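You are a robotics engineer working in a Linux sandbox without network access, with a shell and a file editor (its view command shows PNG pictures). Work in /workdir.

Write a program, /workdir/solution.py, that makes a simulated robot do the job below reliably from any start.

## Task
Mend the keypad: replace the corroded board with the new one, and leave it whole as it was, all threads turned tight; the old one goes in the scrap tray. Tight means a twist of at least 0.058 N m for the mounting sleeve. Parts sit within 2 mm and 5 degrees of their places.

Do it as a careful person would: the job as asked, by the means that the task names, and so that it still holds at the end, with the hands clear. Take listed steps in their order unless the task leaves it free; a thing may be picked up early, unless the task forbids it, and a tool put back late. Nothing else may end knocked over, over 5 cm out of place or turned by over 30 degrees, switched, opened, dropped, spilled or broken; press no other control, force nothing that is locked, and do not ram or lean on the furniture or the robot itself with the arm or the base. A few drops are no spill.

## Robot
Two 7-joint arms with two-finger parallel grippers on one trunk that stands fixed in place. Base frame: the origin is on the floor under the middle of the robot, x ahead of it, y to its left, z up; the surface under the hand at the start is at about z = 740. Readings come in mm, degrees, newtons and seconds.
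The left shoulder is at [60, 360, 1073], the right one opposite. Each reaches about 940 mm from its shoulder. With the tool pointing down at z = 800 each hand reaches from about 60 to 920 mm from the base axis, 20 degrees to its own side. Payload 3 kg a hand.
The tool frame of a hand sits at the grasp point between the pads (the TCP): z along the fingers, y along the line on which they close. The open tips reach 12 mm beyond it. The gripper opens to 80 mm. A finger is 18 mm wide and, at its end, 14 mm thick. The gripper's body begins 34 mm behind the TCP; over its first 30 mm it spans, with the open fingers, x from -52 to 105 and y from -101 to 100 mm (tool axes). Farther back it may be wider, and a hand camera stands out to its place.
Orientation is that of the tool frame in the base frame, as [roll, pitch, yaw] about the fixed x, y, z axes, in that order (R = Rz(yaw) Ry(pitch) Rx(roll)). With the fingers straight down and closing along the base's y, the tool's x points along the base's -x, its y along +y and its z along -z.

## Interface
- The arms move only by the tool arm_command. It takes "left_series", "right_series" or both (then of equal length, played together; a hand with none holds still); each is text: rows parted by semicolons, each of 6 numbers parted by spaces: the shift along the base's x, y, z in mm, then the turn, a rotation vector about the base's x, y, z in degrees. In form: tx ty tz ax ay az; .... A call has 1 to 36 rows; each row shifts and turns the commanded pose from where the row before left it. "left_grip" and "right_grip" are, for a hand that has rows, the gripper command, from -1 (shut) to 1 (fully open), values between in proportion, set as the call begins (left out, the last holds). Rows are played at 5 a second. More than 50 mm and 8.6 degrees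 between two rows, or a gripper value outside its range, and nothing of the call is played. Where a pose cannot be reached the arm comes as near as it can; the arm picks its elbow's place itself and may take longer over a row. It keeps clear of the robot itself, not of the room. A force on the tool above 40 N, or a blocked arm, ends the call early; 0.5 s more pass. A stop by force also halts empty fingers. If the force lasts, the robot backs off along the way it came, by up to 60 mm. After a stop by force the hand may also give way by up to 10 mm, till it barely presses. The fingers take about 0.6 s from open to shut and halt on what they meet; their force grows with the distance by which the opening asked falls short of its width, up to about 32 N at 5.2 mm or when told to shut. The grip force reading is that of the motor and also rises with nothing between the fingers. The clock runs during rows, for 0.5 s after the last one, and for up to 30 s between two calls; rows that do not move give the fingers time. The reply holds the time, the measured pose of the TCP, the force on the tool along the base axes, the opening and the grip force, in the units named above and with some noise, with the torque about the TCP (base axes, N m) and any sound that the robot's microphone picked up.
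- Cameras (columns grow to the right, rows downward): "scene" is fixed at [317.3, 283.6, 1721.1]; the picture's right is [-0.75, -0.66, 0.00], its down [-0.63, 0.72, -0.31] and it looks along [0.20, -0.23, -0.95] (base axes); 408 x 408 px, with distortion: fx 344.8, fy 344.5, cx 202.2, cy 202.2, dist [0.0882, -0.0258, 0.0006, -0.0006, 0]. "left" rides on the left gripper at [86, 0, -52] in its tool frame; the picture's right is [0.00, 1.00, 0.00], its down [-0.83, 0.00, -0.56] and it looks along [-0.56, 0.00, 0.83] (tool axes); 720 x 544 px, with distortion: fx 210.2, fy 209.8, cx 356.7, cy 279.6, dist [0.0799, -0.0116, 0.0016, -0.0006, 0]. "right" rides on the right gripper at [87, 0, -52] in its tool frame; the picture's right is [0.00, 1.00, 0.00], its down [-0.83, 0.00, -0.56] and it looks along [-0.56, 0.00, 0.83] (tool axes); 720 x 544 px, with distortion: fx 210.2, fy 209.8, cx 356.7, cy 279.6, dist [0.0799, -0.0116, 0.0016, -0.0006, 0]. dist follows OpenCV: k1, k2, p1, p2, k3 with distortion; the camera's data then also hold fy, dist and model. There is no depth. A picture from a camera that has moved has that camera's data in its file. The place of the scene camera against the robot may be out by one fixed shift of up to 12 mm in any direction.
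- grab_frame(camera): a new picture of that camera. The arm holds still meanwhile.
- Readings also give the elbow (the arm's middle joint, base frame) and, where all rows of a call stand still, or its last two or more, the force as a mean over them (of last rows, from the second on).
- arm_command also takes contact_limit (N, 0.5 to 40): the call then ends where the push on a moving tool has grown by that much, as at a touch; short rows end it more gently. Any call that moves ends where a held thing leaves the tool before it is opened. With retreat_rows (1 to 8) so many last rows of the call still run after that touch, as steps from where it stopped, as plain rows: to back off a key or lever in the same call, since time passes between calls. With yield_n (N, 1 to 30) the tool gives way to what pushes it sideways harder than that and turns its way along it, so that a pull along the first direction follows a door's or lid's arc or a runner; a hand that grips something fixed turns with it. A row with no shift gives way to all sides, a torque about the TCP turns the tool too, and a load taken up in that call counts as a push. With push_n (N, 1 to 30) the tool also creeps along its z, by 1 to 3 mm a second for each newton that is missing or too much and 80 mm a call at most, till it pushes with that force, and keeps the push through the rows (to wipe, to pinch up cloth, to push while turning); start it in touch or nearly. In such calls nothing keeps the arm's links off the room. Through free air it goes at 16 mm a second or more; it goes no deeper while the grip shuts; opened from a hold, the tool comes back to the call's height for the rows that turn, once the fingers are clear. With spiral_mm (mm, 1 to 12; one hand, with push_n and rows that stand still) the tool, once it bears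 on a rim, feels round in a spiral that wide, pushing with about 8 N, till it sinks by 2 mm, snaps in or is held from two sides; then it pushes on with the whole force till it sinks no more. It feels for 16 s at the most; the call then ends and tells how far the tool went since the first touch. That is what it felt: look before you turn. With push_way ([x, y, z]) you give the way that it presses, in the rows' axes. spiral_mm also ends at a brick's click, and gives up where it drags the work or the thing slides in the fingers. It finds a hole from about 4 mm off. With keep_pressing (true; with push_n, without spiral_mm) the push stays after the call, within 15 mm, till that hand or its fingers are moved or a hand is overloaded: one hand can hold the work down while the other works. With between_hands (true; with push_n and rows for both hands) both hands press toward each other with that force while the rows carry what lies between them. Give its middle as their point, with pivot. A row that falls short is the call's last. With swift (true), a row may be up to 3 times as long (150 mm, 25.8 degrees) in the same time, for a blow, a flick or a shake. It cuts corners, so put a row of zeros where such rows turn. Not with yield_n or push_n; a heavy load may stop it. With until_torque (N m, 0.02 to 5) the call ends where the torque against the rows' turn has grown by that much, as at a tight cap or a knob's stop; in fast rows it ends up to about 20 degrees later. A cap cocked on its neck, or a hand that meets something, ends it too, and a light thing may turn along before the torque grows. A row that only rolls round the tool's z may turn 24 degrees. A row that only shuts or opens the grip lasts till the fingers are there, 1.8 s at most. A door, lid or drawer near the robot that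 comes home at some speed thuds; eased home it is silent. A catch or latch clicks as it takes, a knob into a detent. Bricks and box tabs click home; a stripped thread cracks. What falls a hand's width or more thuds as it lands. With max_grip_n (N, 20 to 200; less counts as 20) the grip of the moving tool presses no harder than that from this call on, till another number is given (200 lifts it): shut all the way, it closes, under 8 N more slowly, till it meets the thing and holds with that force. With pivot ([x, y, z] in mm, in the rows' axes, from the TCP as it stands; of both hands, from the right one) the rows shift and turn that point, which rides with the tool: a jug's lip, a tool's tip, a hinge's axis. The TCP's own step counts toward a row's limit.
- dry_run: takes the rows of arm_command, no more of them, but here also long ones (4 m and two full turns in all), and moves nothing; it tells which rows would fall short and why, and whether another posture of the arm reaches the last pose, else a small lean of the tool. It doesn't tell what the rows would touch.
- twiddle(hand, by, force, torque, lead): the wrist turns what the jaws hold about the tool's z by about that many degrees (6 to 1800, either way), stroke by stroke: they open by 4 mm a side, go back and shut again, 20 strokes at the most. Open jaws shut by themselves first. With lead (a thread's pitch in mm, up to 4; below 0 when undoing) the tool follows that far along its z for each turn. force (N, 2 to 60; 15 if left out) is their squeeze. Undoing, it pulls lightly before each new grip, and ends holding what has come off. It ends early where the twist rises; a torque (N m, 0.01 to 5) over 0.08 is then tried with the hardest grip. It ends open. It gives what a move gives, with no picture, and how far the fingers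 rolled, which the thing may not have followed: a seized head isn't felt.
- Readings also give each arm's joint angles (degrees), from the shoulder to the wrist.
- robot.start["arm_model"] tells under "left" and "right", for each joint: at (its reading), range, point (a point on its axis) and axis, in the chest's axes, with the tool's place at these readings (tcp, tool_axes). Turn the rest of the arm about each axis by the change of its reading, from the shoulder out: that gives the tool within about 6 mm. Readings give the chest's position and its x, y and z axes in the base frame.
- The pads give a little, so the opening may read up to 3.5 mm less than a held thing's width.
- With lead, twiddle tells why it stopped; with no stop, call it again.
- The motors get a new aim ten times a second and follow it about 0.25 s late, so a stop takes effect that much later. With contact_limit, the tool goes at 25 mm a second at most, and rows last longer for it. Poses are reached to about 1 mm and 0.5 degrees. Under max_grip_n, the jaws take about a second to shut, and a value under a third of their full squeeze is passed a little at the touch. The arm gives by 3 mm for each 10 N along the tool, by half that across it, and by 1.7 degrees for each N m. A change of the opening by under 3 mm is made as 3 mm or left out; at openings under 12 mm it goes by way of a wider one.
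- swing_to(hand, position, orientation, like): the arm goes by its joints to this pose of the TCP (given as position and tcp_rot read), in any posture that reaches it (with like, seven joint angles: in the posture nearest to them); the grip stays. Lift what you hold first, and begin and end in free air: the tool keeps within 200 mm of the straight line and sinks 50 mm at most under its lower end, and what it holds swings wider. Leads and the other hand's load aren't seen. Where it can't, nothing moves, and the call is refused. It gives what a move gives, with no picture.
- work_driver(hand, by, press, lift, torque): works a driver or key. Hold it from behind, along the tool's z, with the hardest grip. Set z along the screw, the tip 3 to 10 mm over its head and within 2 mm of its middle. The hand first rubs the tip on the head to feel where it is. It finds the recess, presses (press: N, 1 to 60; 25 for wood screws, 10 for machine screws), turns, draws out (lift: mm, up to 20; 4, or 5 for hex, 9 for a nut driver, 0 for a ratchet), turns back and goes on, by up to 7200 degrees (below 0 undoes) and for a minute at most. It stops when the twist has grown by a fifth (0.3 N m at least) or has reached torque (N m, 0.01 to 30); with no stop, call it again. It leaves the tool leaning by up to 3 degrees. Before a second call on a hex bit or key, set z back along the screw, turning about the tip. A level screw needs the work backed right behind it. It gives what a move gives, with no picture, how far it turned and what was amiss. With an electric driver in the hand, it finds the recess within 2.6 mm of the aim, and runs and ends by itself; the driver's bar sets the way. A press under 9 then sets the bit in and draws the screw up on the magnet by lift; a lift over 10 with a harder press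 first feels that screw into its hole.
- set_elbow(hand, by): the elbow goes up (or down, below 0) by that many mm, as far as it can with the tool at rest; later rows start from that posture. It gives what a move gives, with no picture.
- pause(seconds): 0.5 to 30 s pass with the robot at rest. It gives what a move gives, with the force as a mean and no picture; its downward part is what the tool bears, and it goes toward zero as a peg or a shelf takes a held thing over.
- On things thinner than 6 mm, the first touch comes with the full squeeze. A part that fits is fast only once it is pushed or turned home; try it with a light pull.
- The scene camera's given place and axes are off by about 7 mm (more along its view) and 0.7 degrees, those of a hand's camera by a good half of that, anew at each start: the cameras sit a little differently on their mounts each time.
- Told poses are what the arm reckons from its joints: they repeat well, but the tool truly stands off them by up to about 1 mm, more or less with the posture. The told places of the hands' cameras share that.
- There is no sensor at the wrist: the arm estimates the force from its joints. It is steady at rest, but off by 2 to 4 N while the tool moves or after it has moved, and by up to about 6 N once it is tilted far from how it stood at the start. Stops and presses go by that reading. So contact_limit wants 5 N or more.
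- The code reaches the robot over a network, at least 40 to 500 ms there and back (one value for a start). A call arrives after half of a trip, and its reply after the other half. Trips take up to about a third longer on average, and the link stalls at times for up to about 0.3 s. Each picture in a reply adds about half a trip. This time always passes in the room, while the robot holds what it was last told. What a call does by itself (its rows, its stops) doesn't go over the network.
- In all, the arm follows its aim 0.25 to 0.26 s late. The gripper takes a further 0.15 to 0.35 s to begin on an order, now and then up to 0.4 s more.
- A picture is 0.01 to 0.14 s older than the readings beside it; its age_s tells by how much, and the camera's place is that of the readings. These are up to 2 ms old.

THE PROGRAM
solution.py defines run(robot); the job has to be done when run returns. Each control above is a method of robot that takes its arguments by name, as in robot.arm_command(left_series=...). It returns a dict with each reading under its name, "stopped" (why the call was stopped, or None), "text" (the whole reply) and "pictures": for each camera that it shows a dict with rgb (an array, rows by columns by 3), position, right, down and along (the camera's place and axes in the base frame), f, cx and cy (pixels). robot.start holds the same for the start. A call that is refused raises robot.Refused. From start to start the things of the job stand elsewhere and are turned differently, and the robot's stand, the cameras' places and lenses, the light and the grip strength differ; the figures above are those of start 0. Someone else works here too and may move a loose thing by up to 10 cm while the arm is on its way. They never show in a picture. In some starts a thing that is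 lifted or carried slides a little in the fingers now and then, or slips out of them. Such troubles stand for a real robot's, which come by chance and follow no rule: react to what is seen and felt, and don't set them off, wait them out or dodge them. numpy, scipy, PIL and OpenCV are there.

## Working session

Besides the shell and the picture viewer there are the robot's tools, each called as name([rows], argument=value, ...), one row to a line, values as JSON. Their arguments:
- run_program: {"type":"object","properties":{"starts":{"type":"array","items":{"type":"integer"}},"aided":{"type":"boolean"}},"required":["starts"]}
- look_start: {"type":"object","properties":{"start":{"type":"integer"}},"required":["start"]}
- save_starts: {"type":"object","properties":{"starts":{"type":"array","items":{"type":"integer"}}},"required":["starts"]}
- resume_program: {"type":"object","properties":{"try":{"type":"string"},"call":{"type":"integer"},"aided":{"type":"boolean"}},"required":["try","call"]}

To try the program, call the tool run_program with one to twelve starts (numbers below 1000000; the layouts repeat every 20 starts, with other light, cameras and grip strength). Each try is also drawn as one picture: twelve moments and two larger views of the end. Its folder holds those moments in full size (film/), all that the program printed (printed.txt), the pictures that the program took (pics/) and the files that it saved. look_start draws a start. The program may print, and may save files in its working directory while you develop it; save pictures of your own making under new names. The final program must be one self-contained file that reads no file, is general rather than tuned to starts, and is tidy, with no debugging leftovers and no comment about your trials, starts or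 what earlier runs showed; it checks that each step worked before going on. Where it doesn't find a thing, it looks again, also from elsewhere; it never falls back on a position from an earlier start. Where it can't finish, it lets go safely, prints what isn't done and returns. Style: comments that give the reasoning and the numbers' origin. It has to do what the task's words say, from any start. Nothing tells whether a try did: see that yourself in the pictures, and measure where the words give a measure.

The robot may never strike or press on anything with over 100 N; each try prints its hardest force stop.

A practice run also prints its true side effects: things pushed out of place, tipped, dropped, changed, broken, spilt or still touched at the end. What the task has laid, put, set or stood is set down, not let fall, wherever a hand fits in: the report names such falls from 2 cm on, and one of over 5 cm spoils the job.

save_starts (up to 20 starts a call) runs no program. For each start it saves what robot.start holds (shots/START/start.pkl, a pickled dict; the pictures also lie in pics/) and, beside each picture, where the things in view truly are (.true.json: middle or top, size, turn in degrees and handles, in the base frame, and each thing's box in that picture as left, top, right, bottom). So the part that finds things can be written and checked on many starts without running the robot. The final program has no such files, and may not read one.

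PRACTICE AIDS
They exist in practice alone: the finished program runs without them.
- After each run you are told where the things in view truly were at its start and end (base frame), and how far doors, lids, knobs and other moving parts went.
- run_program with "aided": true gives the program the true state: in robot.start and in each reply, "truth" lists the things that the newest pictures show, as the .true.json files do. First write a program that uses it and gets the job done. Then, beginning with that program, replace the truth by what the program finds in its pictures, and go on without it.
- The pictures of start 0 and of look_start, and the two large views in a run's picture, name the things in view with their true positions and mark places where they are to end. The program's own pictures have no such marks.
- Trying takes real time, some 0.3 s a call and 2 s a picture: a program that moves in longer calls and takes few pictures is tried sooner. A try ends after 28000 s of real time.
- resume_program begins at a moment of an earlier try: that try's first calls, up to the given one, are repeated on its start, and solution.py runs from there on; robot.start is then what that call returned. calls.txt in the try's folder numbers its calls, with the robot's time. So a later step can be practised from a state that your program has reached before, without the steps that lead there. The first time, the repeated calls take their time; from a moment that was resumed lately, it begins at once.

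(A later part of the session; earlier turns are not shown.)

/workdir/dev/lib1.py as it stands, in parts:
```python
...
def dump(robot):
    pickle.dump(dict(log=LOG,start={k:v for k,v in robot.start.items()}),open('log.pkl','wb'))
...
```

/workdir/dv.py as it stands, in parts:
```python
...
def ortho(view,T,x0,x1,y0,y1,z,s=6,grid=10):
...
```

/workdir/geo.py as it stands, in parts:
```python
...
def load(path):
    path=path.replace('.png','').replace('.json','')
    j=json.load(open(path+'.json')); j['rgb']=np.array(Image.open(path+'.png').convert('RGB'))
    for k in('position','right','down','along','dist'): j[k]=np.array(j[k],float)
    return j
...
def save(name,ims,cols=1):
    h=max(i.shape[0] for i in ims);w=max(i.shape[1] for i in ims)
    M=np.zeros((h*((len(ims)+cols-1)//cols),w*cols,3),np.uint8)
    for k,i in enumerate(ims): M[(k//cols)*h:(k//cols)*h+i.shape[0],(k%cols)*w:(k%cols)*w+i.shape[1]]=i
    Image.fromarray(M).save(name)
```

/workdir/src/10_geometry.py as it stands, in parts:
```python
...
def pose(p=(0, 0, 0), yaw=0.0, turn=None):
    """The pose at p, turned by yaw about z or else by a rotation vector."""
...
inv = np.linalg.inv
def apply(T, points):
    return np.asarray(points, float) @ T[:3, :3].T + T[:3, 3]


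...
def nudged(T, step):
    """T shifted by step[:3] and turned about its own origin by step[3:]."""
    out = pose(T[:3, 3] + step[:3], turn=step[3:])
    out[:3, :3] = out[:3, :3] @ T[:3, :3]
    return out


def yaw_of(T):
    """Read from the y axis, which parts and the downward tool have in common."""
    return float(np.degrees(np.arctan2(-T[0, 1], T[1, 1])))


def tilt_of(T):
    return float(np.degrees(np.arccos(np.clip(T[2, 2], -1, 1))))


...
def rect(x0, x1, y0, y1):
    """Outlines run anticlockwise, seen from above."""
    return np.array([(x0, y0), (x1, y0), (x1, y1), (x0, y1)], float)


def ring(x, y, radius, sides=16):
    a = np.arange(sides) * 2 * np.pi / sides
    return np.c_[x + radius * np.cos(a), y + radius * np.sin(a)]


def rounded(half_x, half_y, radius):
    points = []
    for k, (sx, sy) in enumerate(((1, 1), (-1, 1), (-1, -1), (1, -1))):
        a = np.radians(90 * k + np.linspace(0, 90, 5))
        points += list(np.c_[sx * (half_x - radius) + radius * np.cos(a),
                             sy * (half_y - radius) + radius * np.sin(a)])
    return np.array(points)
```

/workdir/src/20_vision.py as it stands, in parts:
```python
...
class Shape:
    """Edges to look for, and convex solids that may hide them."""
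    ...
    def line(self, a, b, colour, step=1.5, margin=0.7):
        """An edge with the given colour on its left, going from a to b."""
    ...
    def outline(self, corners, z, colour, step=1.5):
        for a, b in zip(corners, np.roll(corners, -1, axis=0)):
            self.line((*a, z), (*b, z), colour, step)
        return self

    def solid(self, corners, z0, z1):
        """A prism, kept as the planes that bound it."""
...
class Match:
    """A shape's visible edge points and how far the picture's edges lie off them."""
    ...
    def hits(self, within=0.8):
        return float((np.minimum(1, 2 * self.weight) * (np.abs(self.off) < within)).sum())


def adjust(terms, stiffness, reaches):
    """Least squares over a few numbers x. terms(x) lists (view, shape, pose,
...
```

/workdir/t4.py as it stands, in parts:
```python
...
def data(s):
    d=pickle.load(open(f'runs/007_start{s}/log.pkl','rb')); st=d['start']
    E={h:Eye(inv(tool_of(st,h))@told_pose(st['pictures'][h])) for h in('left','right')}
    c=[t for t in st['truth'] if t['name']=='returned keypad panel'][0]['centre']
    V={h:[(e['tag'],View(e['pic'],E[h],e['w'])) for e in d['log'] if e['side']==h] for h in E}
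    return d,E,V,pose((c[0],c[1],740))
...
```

```bash
cd /workdir && cat > src/30_tmp.py <<'E'
def hand_solids(opening):
    s = Shape()
    for side in (1, -1):
        for inner, outer, half, z0, z1 in ((-1, 14, 9, -7, 9.5), (3, 20, 10, -14, -6), (8, 27, 11, -40, -13)):
            s.solid(rect(-half, half, *sorted((side * (opening / 2 + inner), side * (opening / 2 + outer)))), z0, z1)
    return s.solid(rect(-28, 28, -105, 105), -100, -36)
def pads(opening):
    s = Shape()
    for side in (1, -1):
        for a, b in (((9.1, 7.5, 9.15), (9.1, 0.5, 9.15)), ((9.1, 9.26, -5.2), (9.1, 9.26, 8.8)),
                     ((-6.7, 8.2, -5.65), (7.3, 8.2, -5.65)), ((-8.5, 1, -5.55), (-8.5, 7.5, -5.55))):
            a, b = (np.add(p, (0, opening / 2, 0)) * (1, side, 1) for p in (a, b)[::side])
            s.line(a, b, DARK, 1.0)
    return s
E
cat > t8.py <<'E'
from t4 import *
C=pickle.load(open('dev/cal0.pkl','rb'))
plate=Shape().outline(rounded(36,150,12),29.5,EITHER,3).outline(ring(0,15,8.5),44,DARK).outline(rect(-14,14,-92,-28),29.5,LIGHT)
for y in (112,-132): plate.outline(ring(0,y,3.4,12),59,DARK,1).solid(ring(0,y,8,6),29,59)
plate.solid(ring(0,15,15),29,44)
def calib(s):
    d,E,V,P=data(s); W={}
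    for h in E:
        e=E[h]; vs=[v for t,v in V[h] if t=='cal']; pv=[v for t,v in V[h]]; x0=C[s,h][:6]
        ps=[pads(v.opening) for v in pv]
        def terms(x):
            M=nudged(e.told,x[:6]+x0); return [(v,plate,nudged(P,np.r_[x[7+3*k:10+3*k],0,0,x[6]]),M,{}) for k,v in enumerate(vs)]+[(v,p,v.tool,M,dict(own=True)) for v,p in zip(pv,ps)]
        x=adjust(terms,[.1]*3+[.5]*3+[.5]+[.1]*9,(4,3,3,2,2,1.5)); W[h]=[(t[0],t[2]) for t in terms(x)[:3]]; e.mount=terms(x)[0][3]
        if __name__=='__main__': print(s,h[0],x[:6],x[6:7],x[7:10],x[10:13],x[13:16])
    return d,E,V,P,W
if __name__=='__main__':
  K={s:calib(s) for s in S}
  pickle.dump({(s,h):K[s][1][h].mount for s in S for h in('left','right')},open('dev/mounts.pkl','wb'))
  ims=[]
  for z in (29.5,18,4):
    ims+=[ortho(*K[5][4]['left'][0],-65,45,90,190,z,5),ortho(*K[5][4]['left'][2],-65,45,90,190,z,5),ortho(*K[0][4]['right'][1],-65,45,-190,-90,z,5)]
  save('pics/a.png',ims,3)
E
python t8.py
```

```text
0 l [ 0.5  -0.83 -0.42 -0.04 -0.04 -0.23] [0.14] [-0.19 -0.12  0.51] [-0.22  0.49  0.56] [ 0.75 -0.13  0.34]
0 r [ 0.48  0.5   0.58  0.    0.01 -0.11] [0.05] [-0.8   0.09 -0.73] [-0.18  0.03 -0.72] [-1.17 -0.76 -0.55]
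1 l [ 0.33 -0.55  0.33 -0.02 -0.06  0.15] [0.] [-0.07 -0.26 -0.06] [-0.48  0.33 -0.13] [ 0.6  -0.   -0.44]
1 r [-0.07  0.43  0.45  0.08 -0.02 -0.15] [0.43] [-0.85 -0.17 -0.59] [-0.55 -0.37 -0.63] [-1.25 -0.08 -0.23]
2 l [ 0.58 -0.58 -0.58  0.03 -0.04  0.08] [0.01] [-0.38 -0.93  0.76] [-0.67 -0.05  0.62] [ 0.52 -0.91  0.52]
2 r [ 0.92  0.23 -0.57 -0.03 -0.04  0.01] [0.2] [-0.84  0.53  0.91] [-0.09  1.44  0.73] [-0.52  0.06  0.6 ]
3 l [ 0.14 -0.11  0.24  0.11 -0.05  0.17] [-0.] [0.18 0.09 0.17] [-0.16  0.48 -0.15] [ 0.69  0.35 -0.25]
3 r [ 0.22  0.58 -0.68  0.    0.03 -0.05] [0.29] [-0.95  0.24  0.83] [-0.18  0.24  0.95] [-1.08 -0.16  0.63]
4 l [ 0.52  0.25  0.14  0.02 -0.08 -0.03] [0.08] [ 0.16 -0.51  0.08] [ 0.56 -0.25  0.11] [ 0.27 -0.79 -0.2 ]
4 r [-1.   -0.02  0.03 -0.04  0.05 -0.02] [0.26] [-0.3  -0.19  0.17] [-0.5  -0.74  0.28] [-0.48  0.82 -0.22]
5 l [ 0.14  0.75 -0.15  0.05 -0.    0.22] [0.1] [0.02 0.18 0.19] [0.33 0.4  0.1 ] [-0.23 -0.12 -0.42]
5 r [-0.62 -0.02  0.24 -0.02 -0.01 -0.13] [0.11] [-0.16  0.18 -0.08] [-0.24 -0.31 -0.32] [-0.5   0.73 -0.25]
6 l [ 0.47 -0.48  0.53  0.01 -0.06  0.15] [-0.07] [-0.89 -0.05 -0.24] [-1.14  0.72 -0.34] [-0.11  0.23 -0.49]
6 r [ 0.73  0.01  0.04  0.01 -0.02  0.28] [0.06] [ 0.03  0.02 -0.05] [ 0.43  0.66 -0.19] [ 0.67 -0.3   0.1 ]
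9 l [ 0.01 -0.27  0.2   0.04 -0.01  0.17] [0.01] [-0.5  -0.02  0.21] [-0.78  0.28 -0.28] [ 0.02  0.22 -0.23]
9 r [ 0.31  0.36  0.74  0.   -0.01 -0.06] [-0.03] [ 0.02 -0.43 -0.6 ] [ 0.51  0.14 -1.08] [-0.22 -0.54 -0.79]
10 l [ 0.23  0.3   0.63 -0.01 -0.11 -0.01] [0.03] [ 0.15 -0.09 -0.3 ] [ 0.5  -0.13 -0.14] [ 0.07  0.05 -0.56]
10 r [-0.94 -0.09  0.99  0.01 -0.03 -0.04] [0.23] [-0.74 -0.21 -0.85] [-0.98 -1.07 -0.84] [-0.86  0.74 -0.77]
15 l [-0.35 -0.21  0.34  0.01 -0.04 -0.2 ] [0.14] [ 0.6   0.01 -0.08] [ 0.57 -0.36 -0.2 ] [ 0.72  0.42 -0.29]
15 r [ 0.09 -0.22  0.66 -0.   -0.   -0.1 ] [0.08] [ 0.26  0.42 -0.68] [ 0.17  0.6  -0.76] [ 0.36  0.41 -0.67]
16 l [-0.34  0.66  0.25  0.12  0.08  0.1 ] [0.12] [ 0.69 -0.3  -0.43] [ 0.64 -0.3  -0.26] [ 0.24 -0.34 -0.5 ]
16 r [-0.99 -0.43  0.89 -0.01  0.02 -0.22] [0.25] [-1.1  -1.07 -0.61] [-1.54 -1.32 -0.75] [-1.05  0.27 -1.13]
19 l [ 0.57  0.59 -1.09 -0.07 -0.08 -0.08] [0.12] [-0.31 -0.57  1.2 ] [ 0.6  -0.68  1.32] [-0.55 -1.38  0.72]
19 r [-0.73 -0.9   0.67 -0.    0.01 -0.21] [0.09] [ 0.02 -0.46 -0.63] [-0.9  -0.55 -0.81] [ 0.27  0.49 -0.78]
```

View /workdir/pics/a.png

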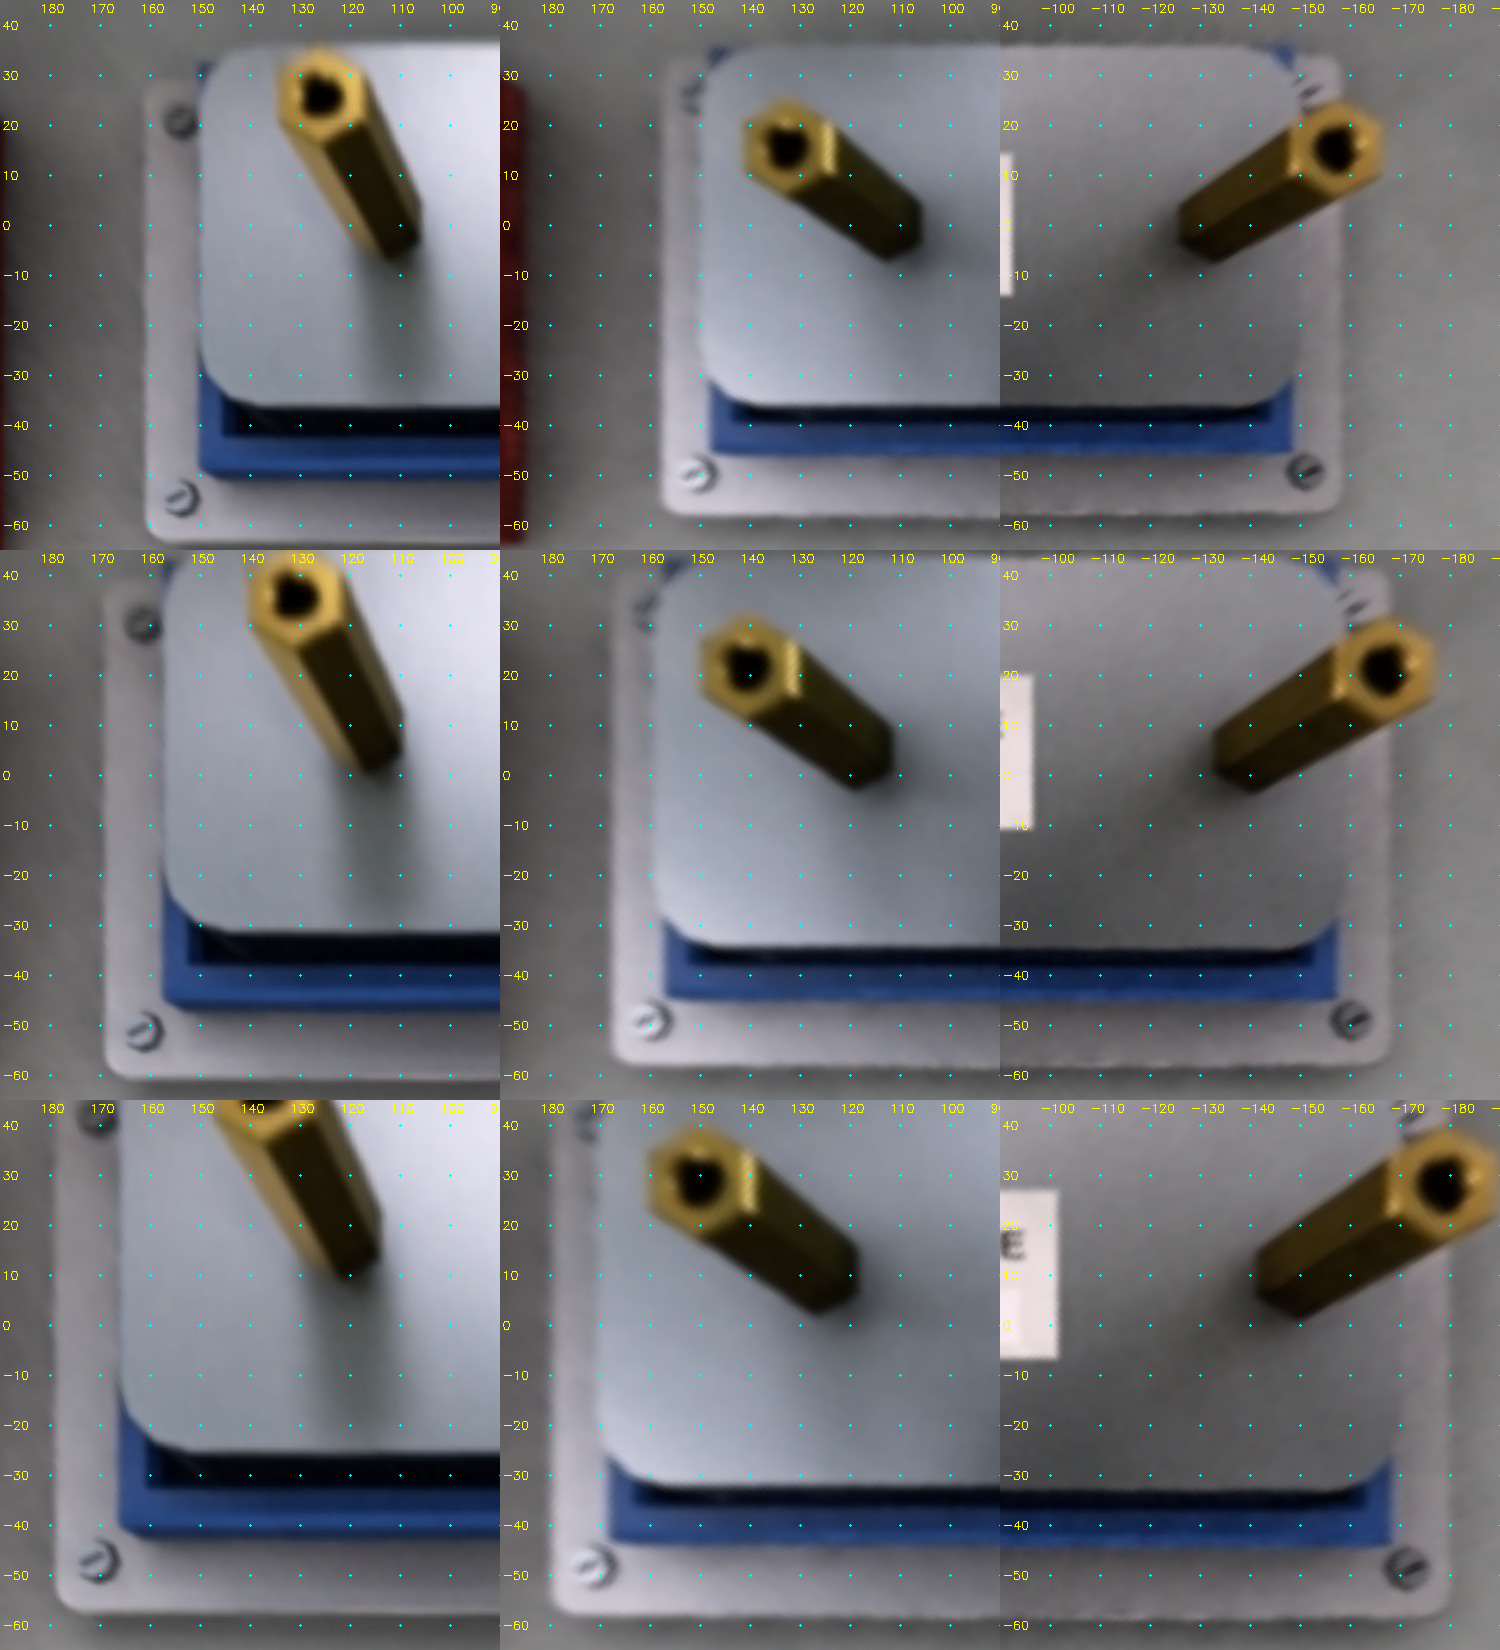

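```bash
cd /workdir && cat > rf.py <<'E'
from dv import *
def refine(VT,parts,screens=(),reaches=(4,3,2,2)):
    """parts: (name, shape, centre, free) ; free subset of 'xyzXYs' (X,Y: scale about centre; s: both)"""
    for name,sh,c,free in parts:
        def A(x):
            M=np.eye(4); d=dict(zip(free,x)); c3=np.array([c[0],c[1],0.])
            M[0,0]=1+0.1*(d.get('X',0)+d.get('s',0)); M[1,1]=1+0.1*(d.get('Y',0)+d.get('s',0))
            M[:3,3]=c3-M[:3,:3]@c3+[d.get(k,0) for k in 'xyz']; return M
        mounts=[v.eye.mount for v,T in VT]
        def terms(x): return [(v,sh,T@A(x),m,dict(screens=[(s,T@o) for s,o in screens])) for (v,T),m in zip(VT,mounts)]
        x=adjust(terms,[.3]*len(free),reaches)
        ms=[Match(v,s,T,2,**o) for v,s,T,m,o in terms(x)]
        n=sum(m.count for m in ms)
        print('%-14s'%name,{k:round(float(1+0.1*v if k in 'XYs' else v),3) for k,v in zip(free,x)},'n',n,'hit %.2f'%(sum(m.hits() for m in ms)/max(n,1)))
E
cat > t9.py <<'E'
from t8 import *
from rf import refine
K={s:calib(s) for s in S}
VT=[vt for s in S for h in('left','right') for vt in K[s][4][h]]
body=Shape().solid(rounded(36,150,15),8,29.5).solid(ring(0,15,15),29,44).solid(ring(0,112,8,6),29,59).solid(ring(0,-132,8,6),29,59)
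L=lambda a,b,c:Shape().line(a,b,c,3)
def corners(r):
    s=Shape(); P=rounded(36,150,r)
    for k in range(4):
        for j in range(4): s.line((*P[5*k+j],29.5),(*P[5*k+j+1],29.5),EITHER,2)
    return s
parts=[('near edge',L((-36,130,29.5),(-36,-130,29.5),LIGHT),(0,0),'xz'),
('far edge',L((36,-130,29.5),(36,130,29.5),EITHER),(0,0),'xz'),
('ends',L((20,150,29.5),(-20,150,29.5),LIGHT).line((-20,-150,29.5),(20,-150,29.5),LIGHT),(0,0),'Y'),
('corner12',corners(12),(0,0),'X'),('corner14',corners(14),(0,0),'X'),('corner15',corners(15),(0,0),'X'),('corner16',corners(16),(0,0),'X'),
('label',Shape().outline(rect(-14,14,-92,-28),29.5,LIGHT),(0,-60),'xyzXY'),
('boss in',Shape().outline(ring(0,15,8.5),44,DARK),(0,15),'xyzs'),
('boss out',Shape().outline(ring(0,15,15,24),44,EITHER),(0,15),'xyzs'),
('bore L',Shape().outline(ring(0,112,3.4,12),59,DARK),(0,112),'xyzs'),
('bore R',Shape().outline(ring(0,-132,3.4,12),59,DARK),(0,-132),'xyzs'),
('hex L',Shape().outline(ring(0,112,8.08,6),59,YELLOW),(0,112),'xyzs'),
('hex R',Shape().outline(ring(0,-132,8.08,6),59,YELLOW),(0,-132),'xyzs'),
('blue top out',L((-43.5,150,18),(-43.5,16,18),EITHER).line((-43.5,-16,18),(-43.5,-150,18),EITHER,3),(0,0),'xz'),
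('blue top in',L((-37.5,16,18),(-37.5,140,18),BLUE).line((-37.5,-140,18),(-37.5,-16,18),BLUE,3),(0,0),'xz'),
('blue foot',L((-43.5,150,4),(-43.5,16,4),BLUE).line((-43.5,-16,4),(-43.5,-150,4),BLUE,3),(0,0),'xz'),
('blue ends',L((40,157,18),(-40,157,18),BLUE).line((-40,-157,18),(40,-157,18),BLUE,3),(0,0),'Yz'),
('yellow',Shape().outline(rect(-56,-45,-36,36),4,YELLOW),(-50,0),'xyzXY'),
('base',L((-57,170,4),(-57,-170,4),EITHER),(0,0),'xz'),
]
refine(VT,parts,[(body,np.eye(4))][:0])
E
python t9.py
```

```text
near edge      {'x': -0.006, 'z': -0.142} n 4935 hit 0.99
far edge       {'x': -0.066, 'z': 0.009} n 5733 hit 0.99
ends           {'Y': 1.0} n 2031 hit 0.54
corner12       {'X': 0.992} n 1710 hit 0.81
corner14       {'X': 1.012} n 2569 hit 0.75
corner15       {'X': 1.017} n 2571 hit 0.64
corner16       {'X': 1.021} n 2575 hit 0.54
label          {'x': 0.125, 'y': -0.031, 'z': 0.128, 'X': 1.007, 'Y': 1.003} n 7621 hit 0.93
boss in        {'x': 0.137, 'y': 0.158, 'z': -0.864, 's': 0.959} n 2304 hit 0.87
boss out       {'x': 0.301, 'y': 0.136, 'z': -0.611, 's': 1.008} n 3436 hit 0.57
bore L         {'x': -0.049, 'y': 0.193, 'z': 0.354, 's': 1.05} n 677 hit 0.81
bore R         {'x': -0.237, 'y': 0.234, 'z': 0.449, 's': 1.062} n 646 hit 0.82
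hex L          {'x': 0.05, 'y': 0.098, 'z': 0.332, 's': 0.954} n 1671 hit 0.84
hex R          {'x': -0.004, 'y': 0.044, 'z': 0.114, 's': 0.968} n 1577 hit 0.83
blue top out   {'x': 0.9, 'z': 0.25} n 5002 hit 0.82
blue top in    {'x': -0.706, 'z': 0.835} n 4595 hit 0.96
blue foot      {'x': -0.798, 'z': 4.812} n 5138 hit 0.77
blue ends      {'Y': 1.01, 'z': -1.645} n 2840 hit 0.37
yellow         {'x': -0.895, 'y': 0.082, 'z': 4.303, 'X': 0.941, 'Y': 0.973} n 7148 hit 0.98
base           {'x': -1.453, 'z': 3.206} n 6466 hit 0.94
```

```bash
cd /workdir && cat > t10.py <<'E'
from t4 import *
from rf import refine
M=pickle.load(open('dev/mounts.pkl','rb'))
def board(t=1.6):
    s=Shape().outline(rect(-26,26,-45,45),t,GREEN).outline(rect(-9,9,-11,11),12,EITHER).solid(rect(-9,9,-11,11),0,12)
    for k in(1,-1): s.outline(ring(14*k,37*k,2.5,8),t,-GREEN)
    return s
B=board(); VT=[]
for s in S:
    d,E,V,P=data(s); E['right'].mount=M[s,'right']
    for e,(t,v) in zip([e for e in d['log'] if e['side']=='right'],V['right']):
        if t!='board': continue
        b=[t for t in e['truth'] if t['name']=='new board' and 'centre' in t]
        if not b: continue
        b=b[0]; T0=pose(np.array(b['centre'])-(0,0,6),b['yaw']+90); best=None
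        for tilt in ([0,0],[10,0],[-10,0],[0,12],[0,-12]) if b['tilt'] else ([0,0],):
            T1=T0@pose(turn=(*tilt,0))
            x=adjust(lambda x:[(v,B,nudged(T1,x),v.eye.mount,{})],[.1]*6,(16,12,8,6,4,3,2,2)); T=nudged(T1,x); m=Match(v,B,T,2)
            if best is None or m.hits()/m.count>best[0]: best=(m.hits()/m.count,T)
        T=best[1]; print(s,b['centre'],b['yaw']+90,b['tilt'],'%.2f'%best[0],apply(T,(0,0,6)),'%.1f %.1f'%(yaw_of(T),tilt_of(T)),(inv(T)[:3,2]*57).round())
        if best[0]>0.6: VT.append((v,T))
save('pics/a.png',[ortho(v,T,-32,32,-50,50,z,5) for v,T in VT[::3][:6] for z in (1.6,12)],4)
pickle.dump([(i) for i in range(0)],open('/dev/null','wb'))
body=[(Shape().solid(rect(-9,9,-11,11),0,12),np.eye(4))]
refine(VT,[('outline',Shape().outline(rect(-26,26,-45,45),1.6,GREEN),(0,0),'XYz'),('can',Shape().outline(rect(-9,9,-11,11),12,EITHER),(0,0),'xyzXY'),
 ('h1',Shape().outline(ring(14,37,2.5,8),1.6,-GREEN),(14,37),'xys'),('h2',Shape().outline(ring(-14,-37,2.5,8),1.6,-GREEN),(-14,-37),'xys'),
 ('conn',Shape().outline(rect(0,19,-42,-35),6,LIGHT),(9.5,-38.5),'xyzXY')])
E
python t10.py
```

```text
0 [510.0, -223.0, 753.0] -70.0 16 0.99 [ 509.16 -223.07  752.77] -70.4 15.9 [-16.  -0.  55.]
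0 [510.0, -223.0, 753.0] -70.0 16 1.00 [ 509.12 -223.75  752.33] -70.6 15.6 [-15.   0.  55.]
1 [454.0, -355.0, 746.0] 70.0 0 0.98 [ 454.11 -355.76  744.86] 70.0 0.1 [ 0. -0. 57.]
1 [454.0, -355.0, 746.0] 70.0 0 0.97 [ 453.56 -355.64  744.93] 70.0 0.3 [ 0.  0. 57.]
2 [611.0, -145.0, 759.0] 29.0 0 0.84 [ 610.66 -144.33  759.6 ] 30.0 0.8 [ 0.  1. 57.]
2 [611.0, -145.0, 759.0] 29.0 0 0.82 [ 611.04 -145.69  759.96] 29.3 0.7 [-1. -0. 57.]
3 [486.0, -88.0, 746.0] 246.0 0 0.95 [486.81 -88.19 744.16] -113.4 0.7 [ 0.  1. 57.]
3 [486.0, -88.0, 746.0] 246.0 0 0.92 [485.63 -88.63 745.25] -113.3 0.9 [ 1. -0. 57.]
4 [473.0, -166.0, 746.0] -50.0 0 1.00 [ 474.17 -165.77  744.98] -49.2 0.7 [-1.  0. 57.]
4 [473.0, -166.0, 746.0] -50.0 0 0.96 [ 473.12 -164.85  744.8 ] -49.4 0.9 [ 1.  0. 57.]
5 [641.0, -261.0, 754.0] -59.0 18 0.99 [ 640.79 -261.92  753.75] -59.1 17.1 [17. -0. 54.]
5 [641.0, -261.0, 754.0] -59.0 18 0.94 [ 640.05 -261.98  755.34] -58.8 18.1 [18. -1. 54.]
6 [648.0, -292.0, 755.0] 30.0 18 0.98 [ 648.05 -292.07  754.83] 29.5 17.9 [17. -3. 54.]
6 [648.0, -292.0, 755.0] 30.0 18 0.99 [ 648.45 -292.59  754.75] 29.6 17.8 [17. -2. 54.]
9 [495.0, -77.0, 749.0] 25.0 3 1.00 [495.02 -77.13 747.92] 25.1 3.3 [ 2. -3. 57.]
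9 [495.0, -77.0, 749.0] 25.0 3 0.98 [494.61 -77.84 748.22] 25.1 3.3 [ 2. -3. 57.]
10 [447.0, -270.0, 755.0] 213.0 17 0.84 [ 446.1  -270.76  754.4 ] -146.1 16.3 [16. -3. 55.]
10 [447.0, -270.0, 755.0] 213.0 17 0.80 [ 445.6  -269.22  754.15] -146.3 16.0 [16. -2. 55.]
15 [518.0, -146.0, 754.0] 113.0 10 0.97 [ 518.83 -145.79  753.29] 113.1 10.7 [ -0. -11.  56.]
15 [518.0, -146.0, 754.0] 113.0 10 0.99 [ 519.31 -145.92  753.19] 113.1 10.5 [  0. -10.  56.]
16 [346.0, -298.0, 749.0] 221.0 3 1.00 [ 345.4  -298.16  748.6 ] -139.0 3.7 [-1. -4. 57.]
16 [346.0, -298.0, 749.0] 221.0 3 1.00 [ 345.03 -297.54  748.28] -139.1 3.5 [-1. -3. 57.]
19 [487.0, -293.0, 749.0] 158.0 4 0.98 [ 486.6  -293.29  748.34] 158.4 4.7 [-0. -5. 57.]
19 [487.0, -293.0, 749.0] 158.0 4 0.95 [ 486.61 -292.42  748.13] 158.1 4.6 [-0. -5. 57.]
outline        {'X': 1.0, 'Y': 1.0, 'z': -0.031} n 4512 hit 0.96
can            {'x': 0.028, 'y': 0.016, 'z': 0.175, 'X': 1.01, 'Y': 0.999} n 1248 hit 0.93
h1             {'x': -0.008, 'y': 0.106, 's': 0.973} n 192 hit 0.93
h2             {'x': -0.024, 'y': -0.035, 's': 0.958} n 192 hit 0.96
conn           {'x': 0.512, 'y': -0.055, 'z': -2.996, 'X': 1.061, 'Y': 1.008} n 768 hit 0.97
```

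View /workdir/pics/a.png

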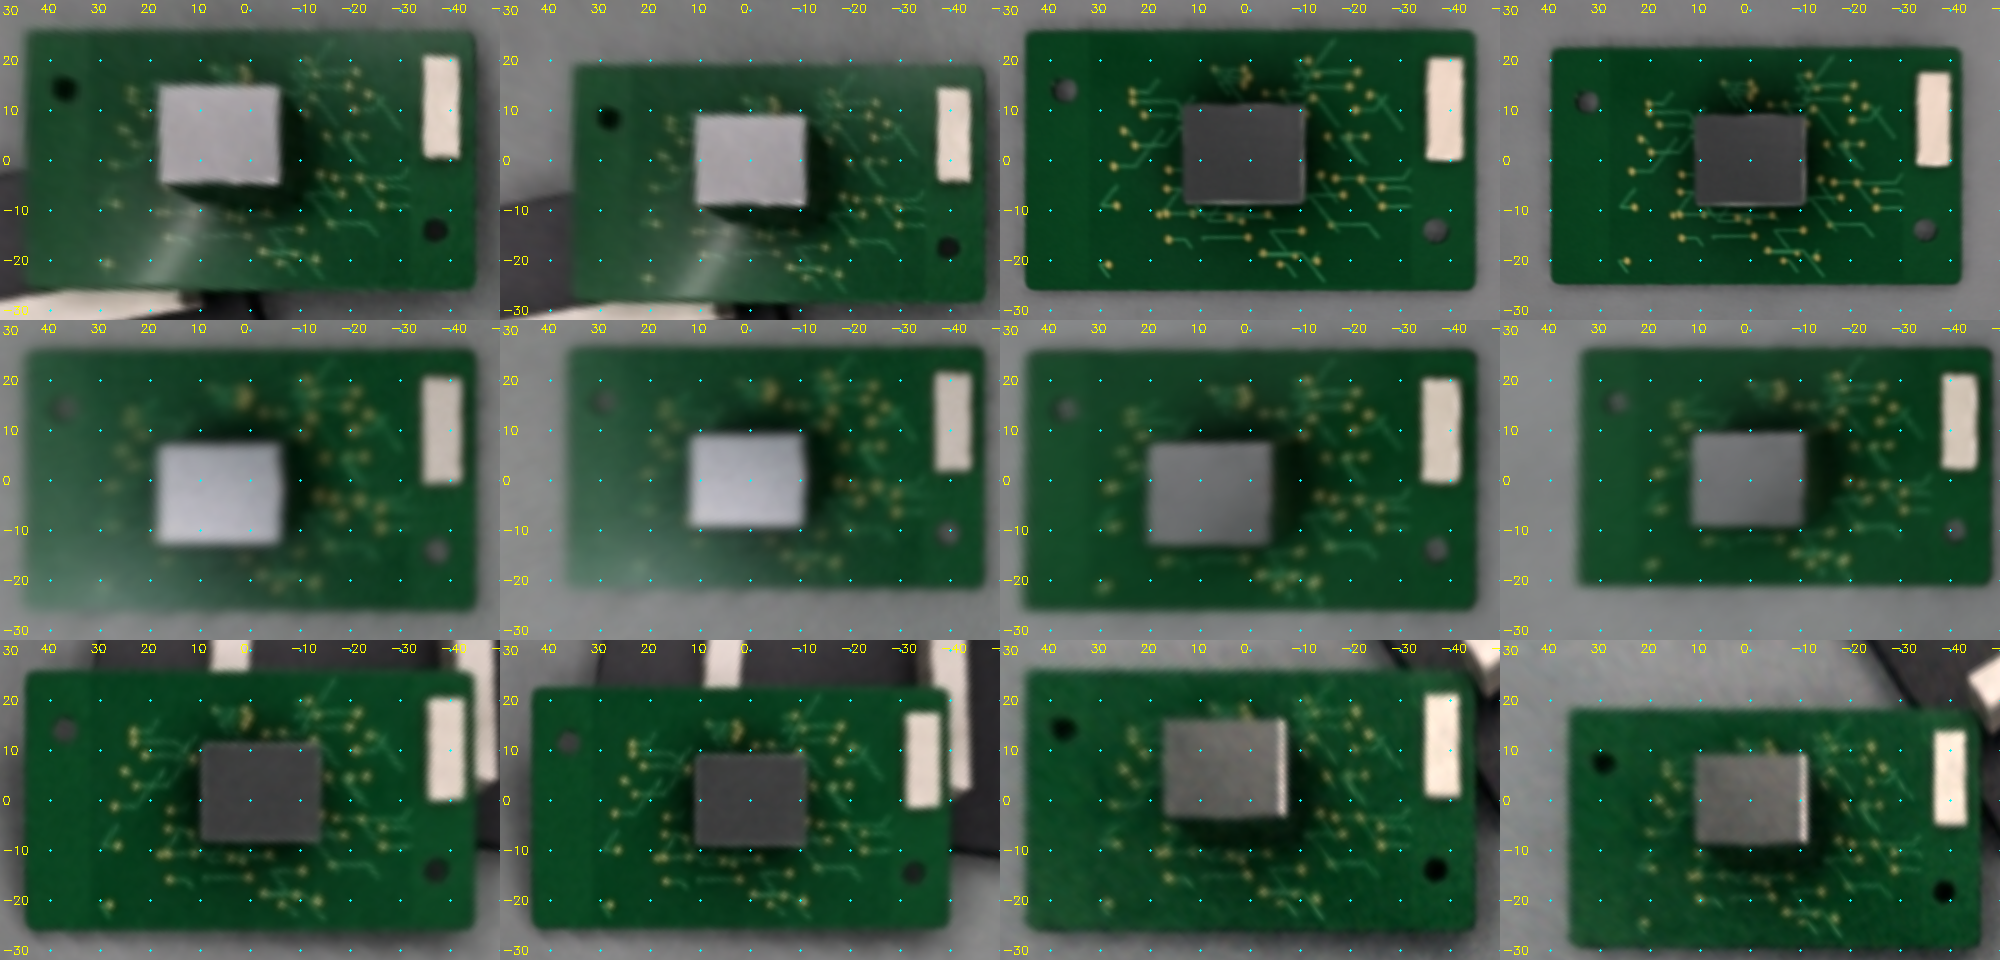

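```bash
cd /workdir && cat > t11.py <<'E'
from t4 import *
M=pickle.load(open('dev/mounts.pkl','rb'))
ims=[]
for s in S:
    d,E,V,P=data(s)
    for h in E: E[h].mount=M[s,h]
    a=ortho([v for t,v in V['left'] if t=='over'][0],P,-300,200,-100,520,0,0.6,100); b=ortho([v for t,v in V['right'] if t=='over'][0],P,-300,200,-560,-100,0,0.6,100)
    im=np.hstack([a,b]); cv2.putText(im,str(s),(30,30),0,0.8,(255,255,255),2); ims.append(im)
save('pics/a.png',ims,3)
E
python t11.py
```

```text
(no output)
```

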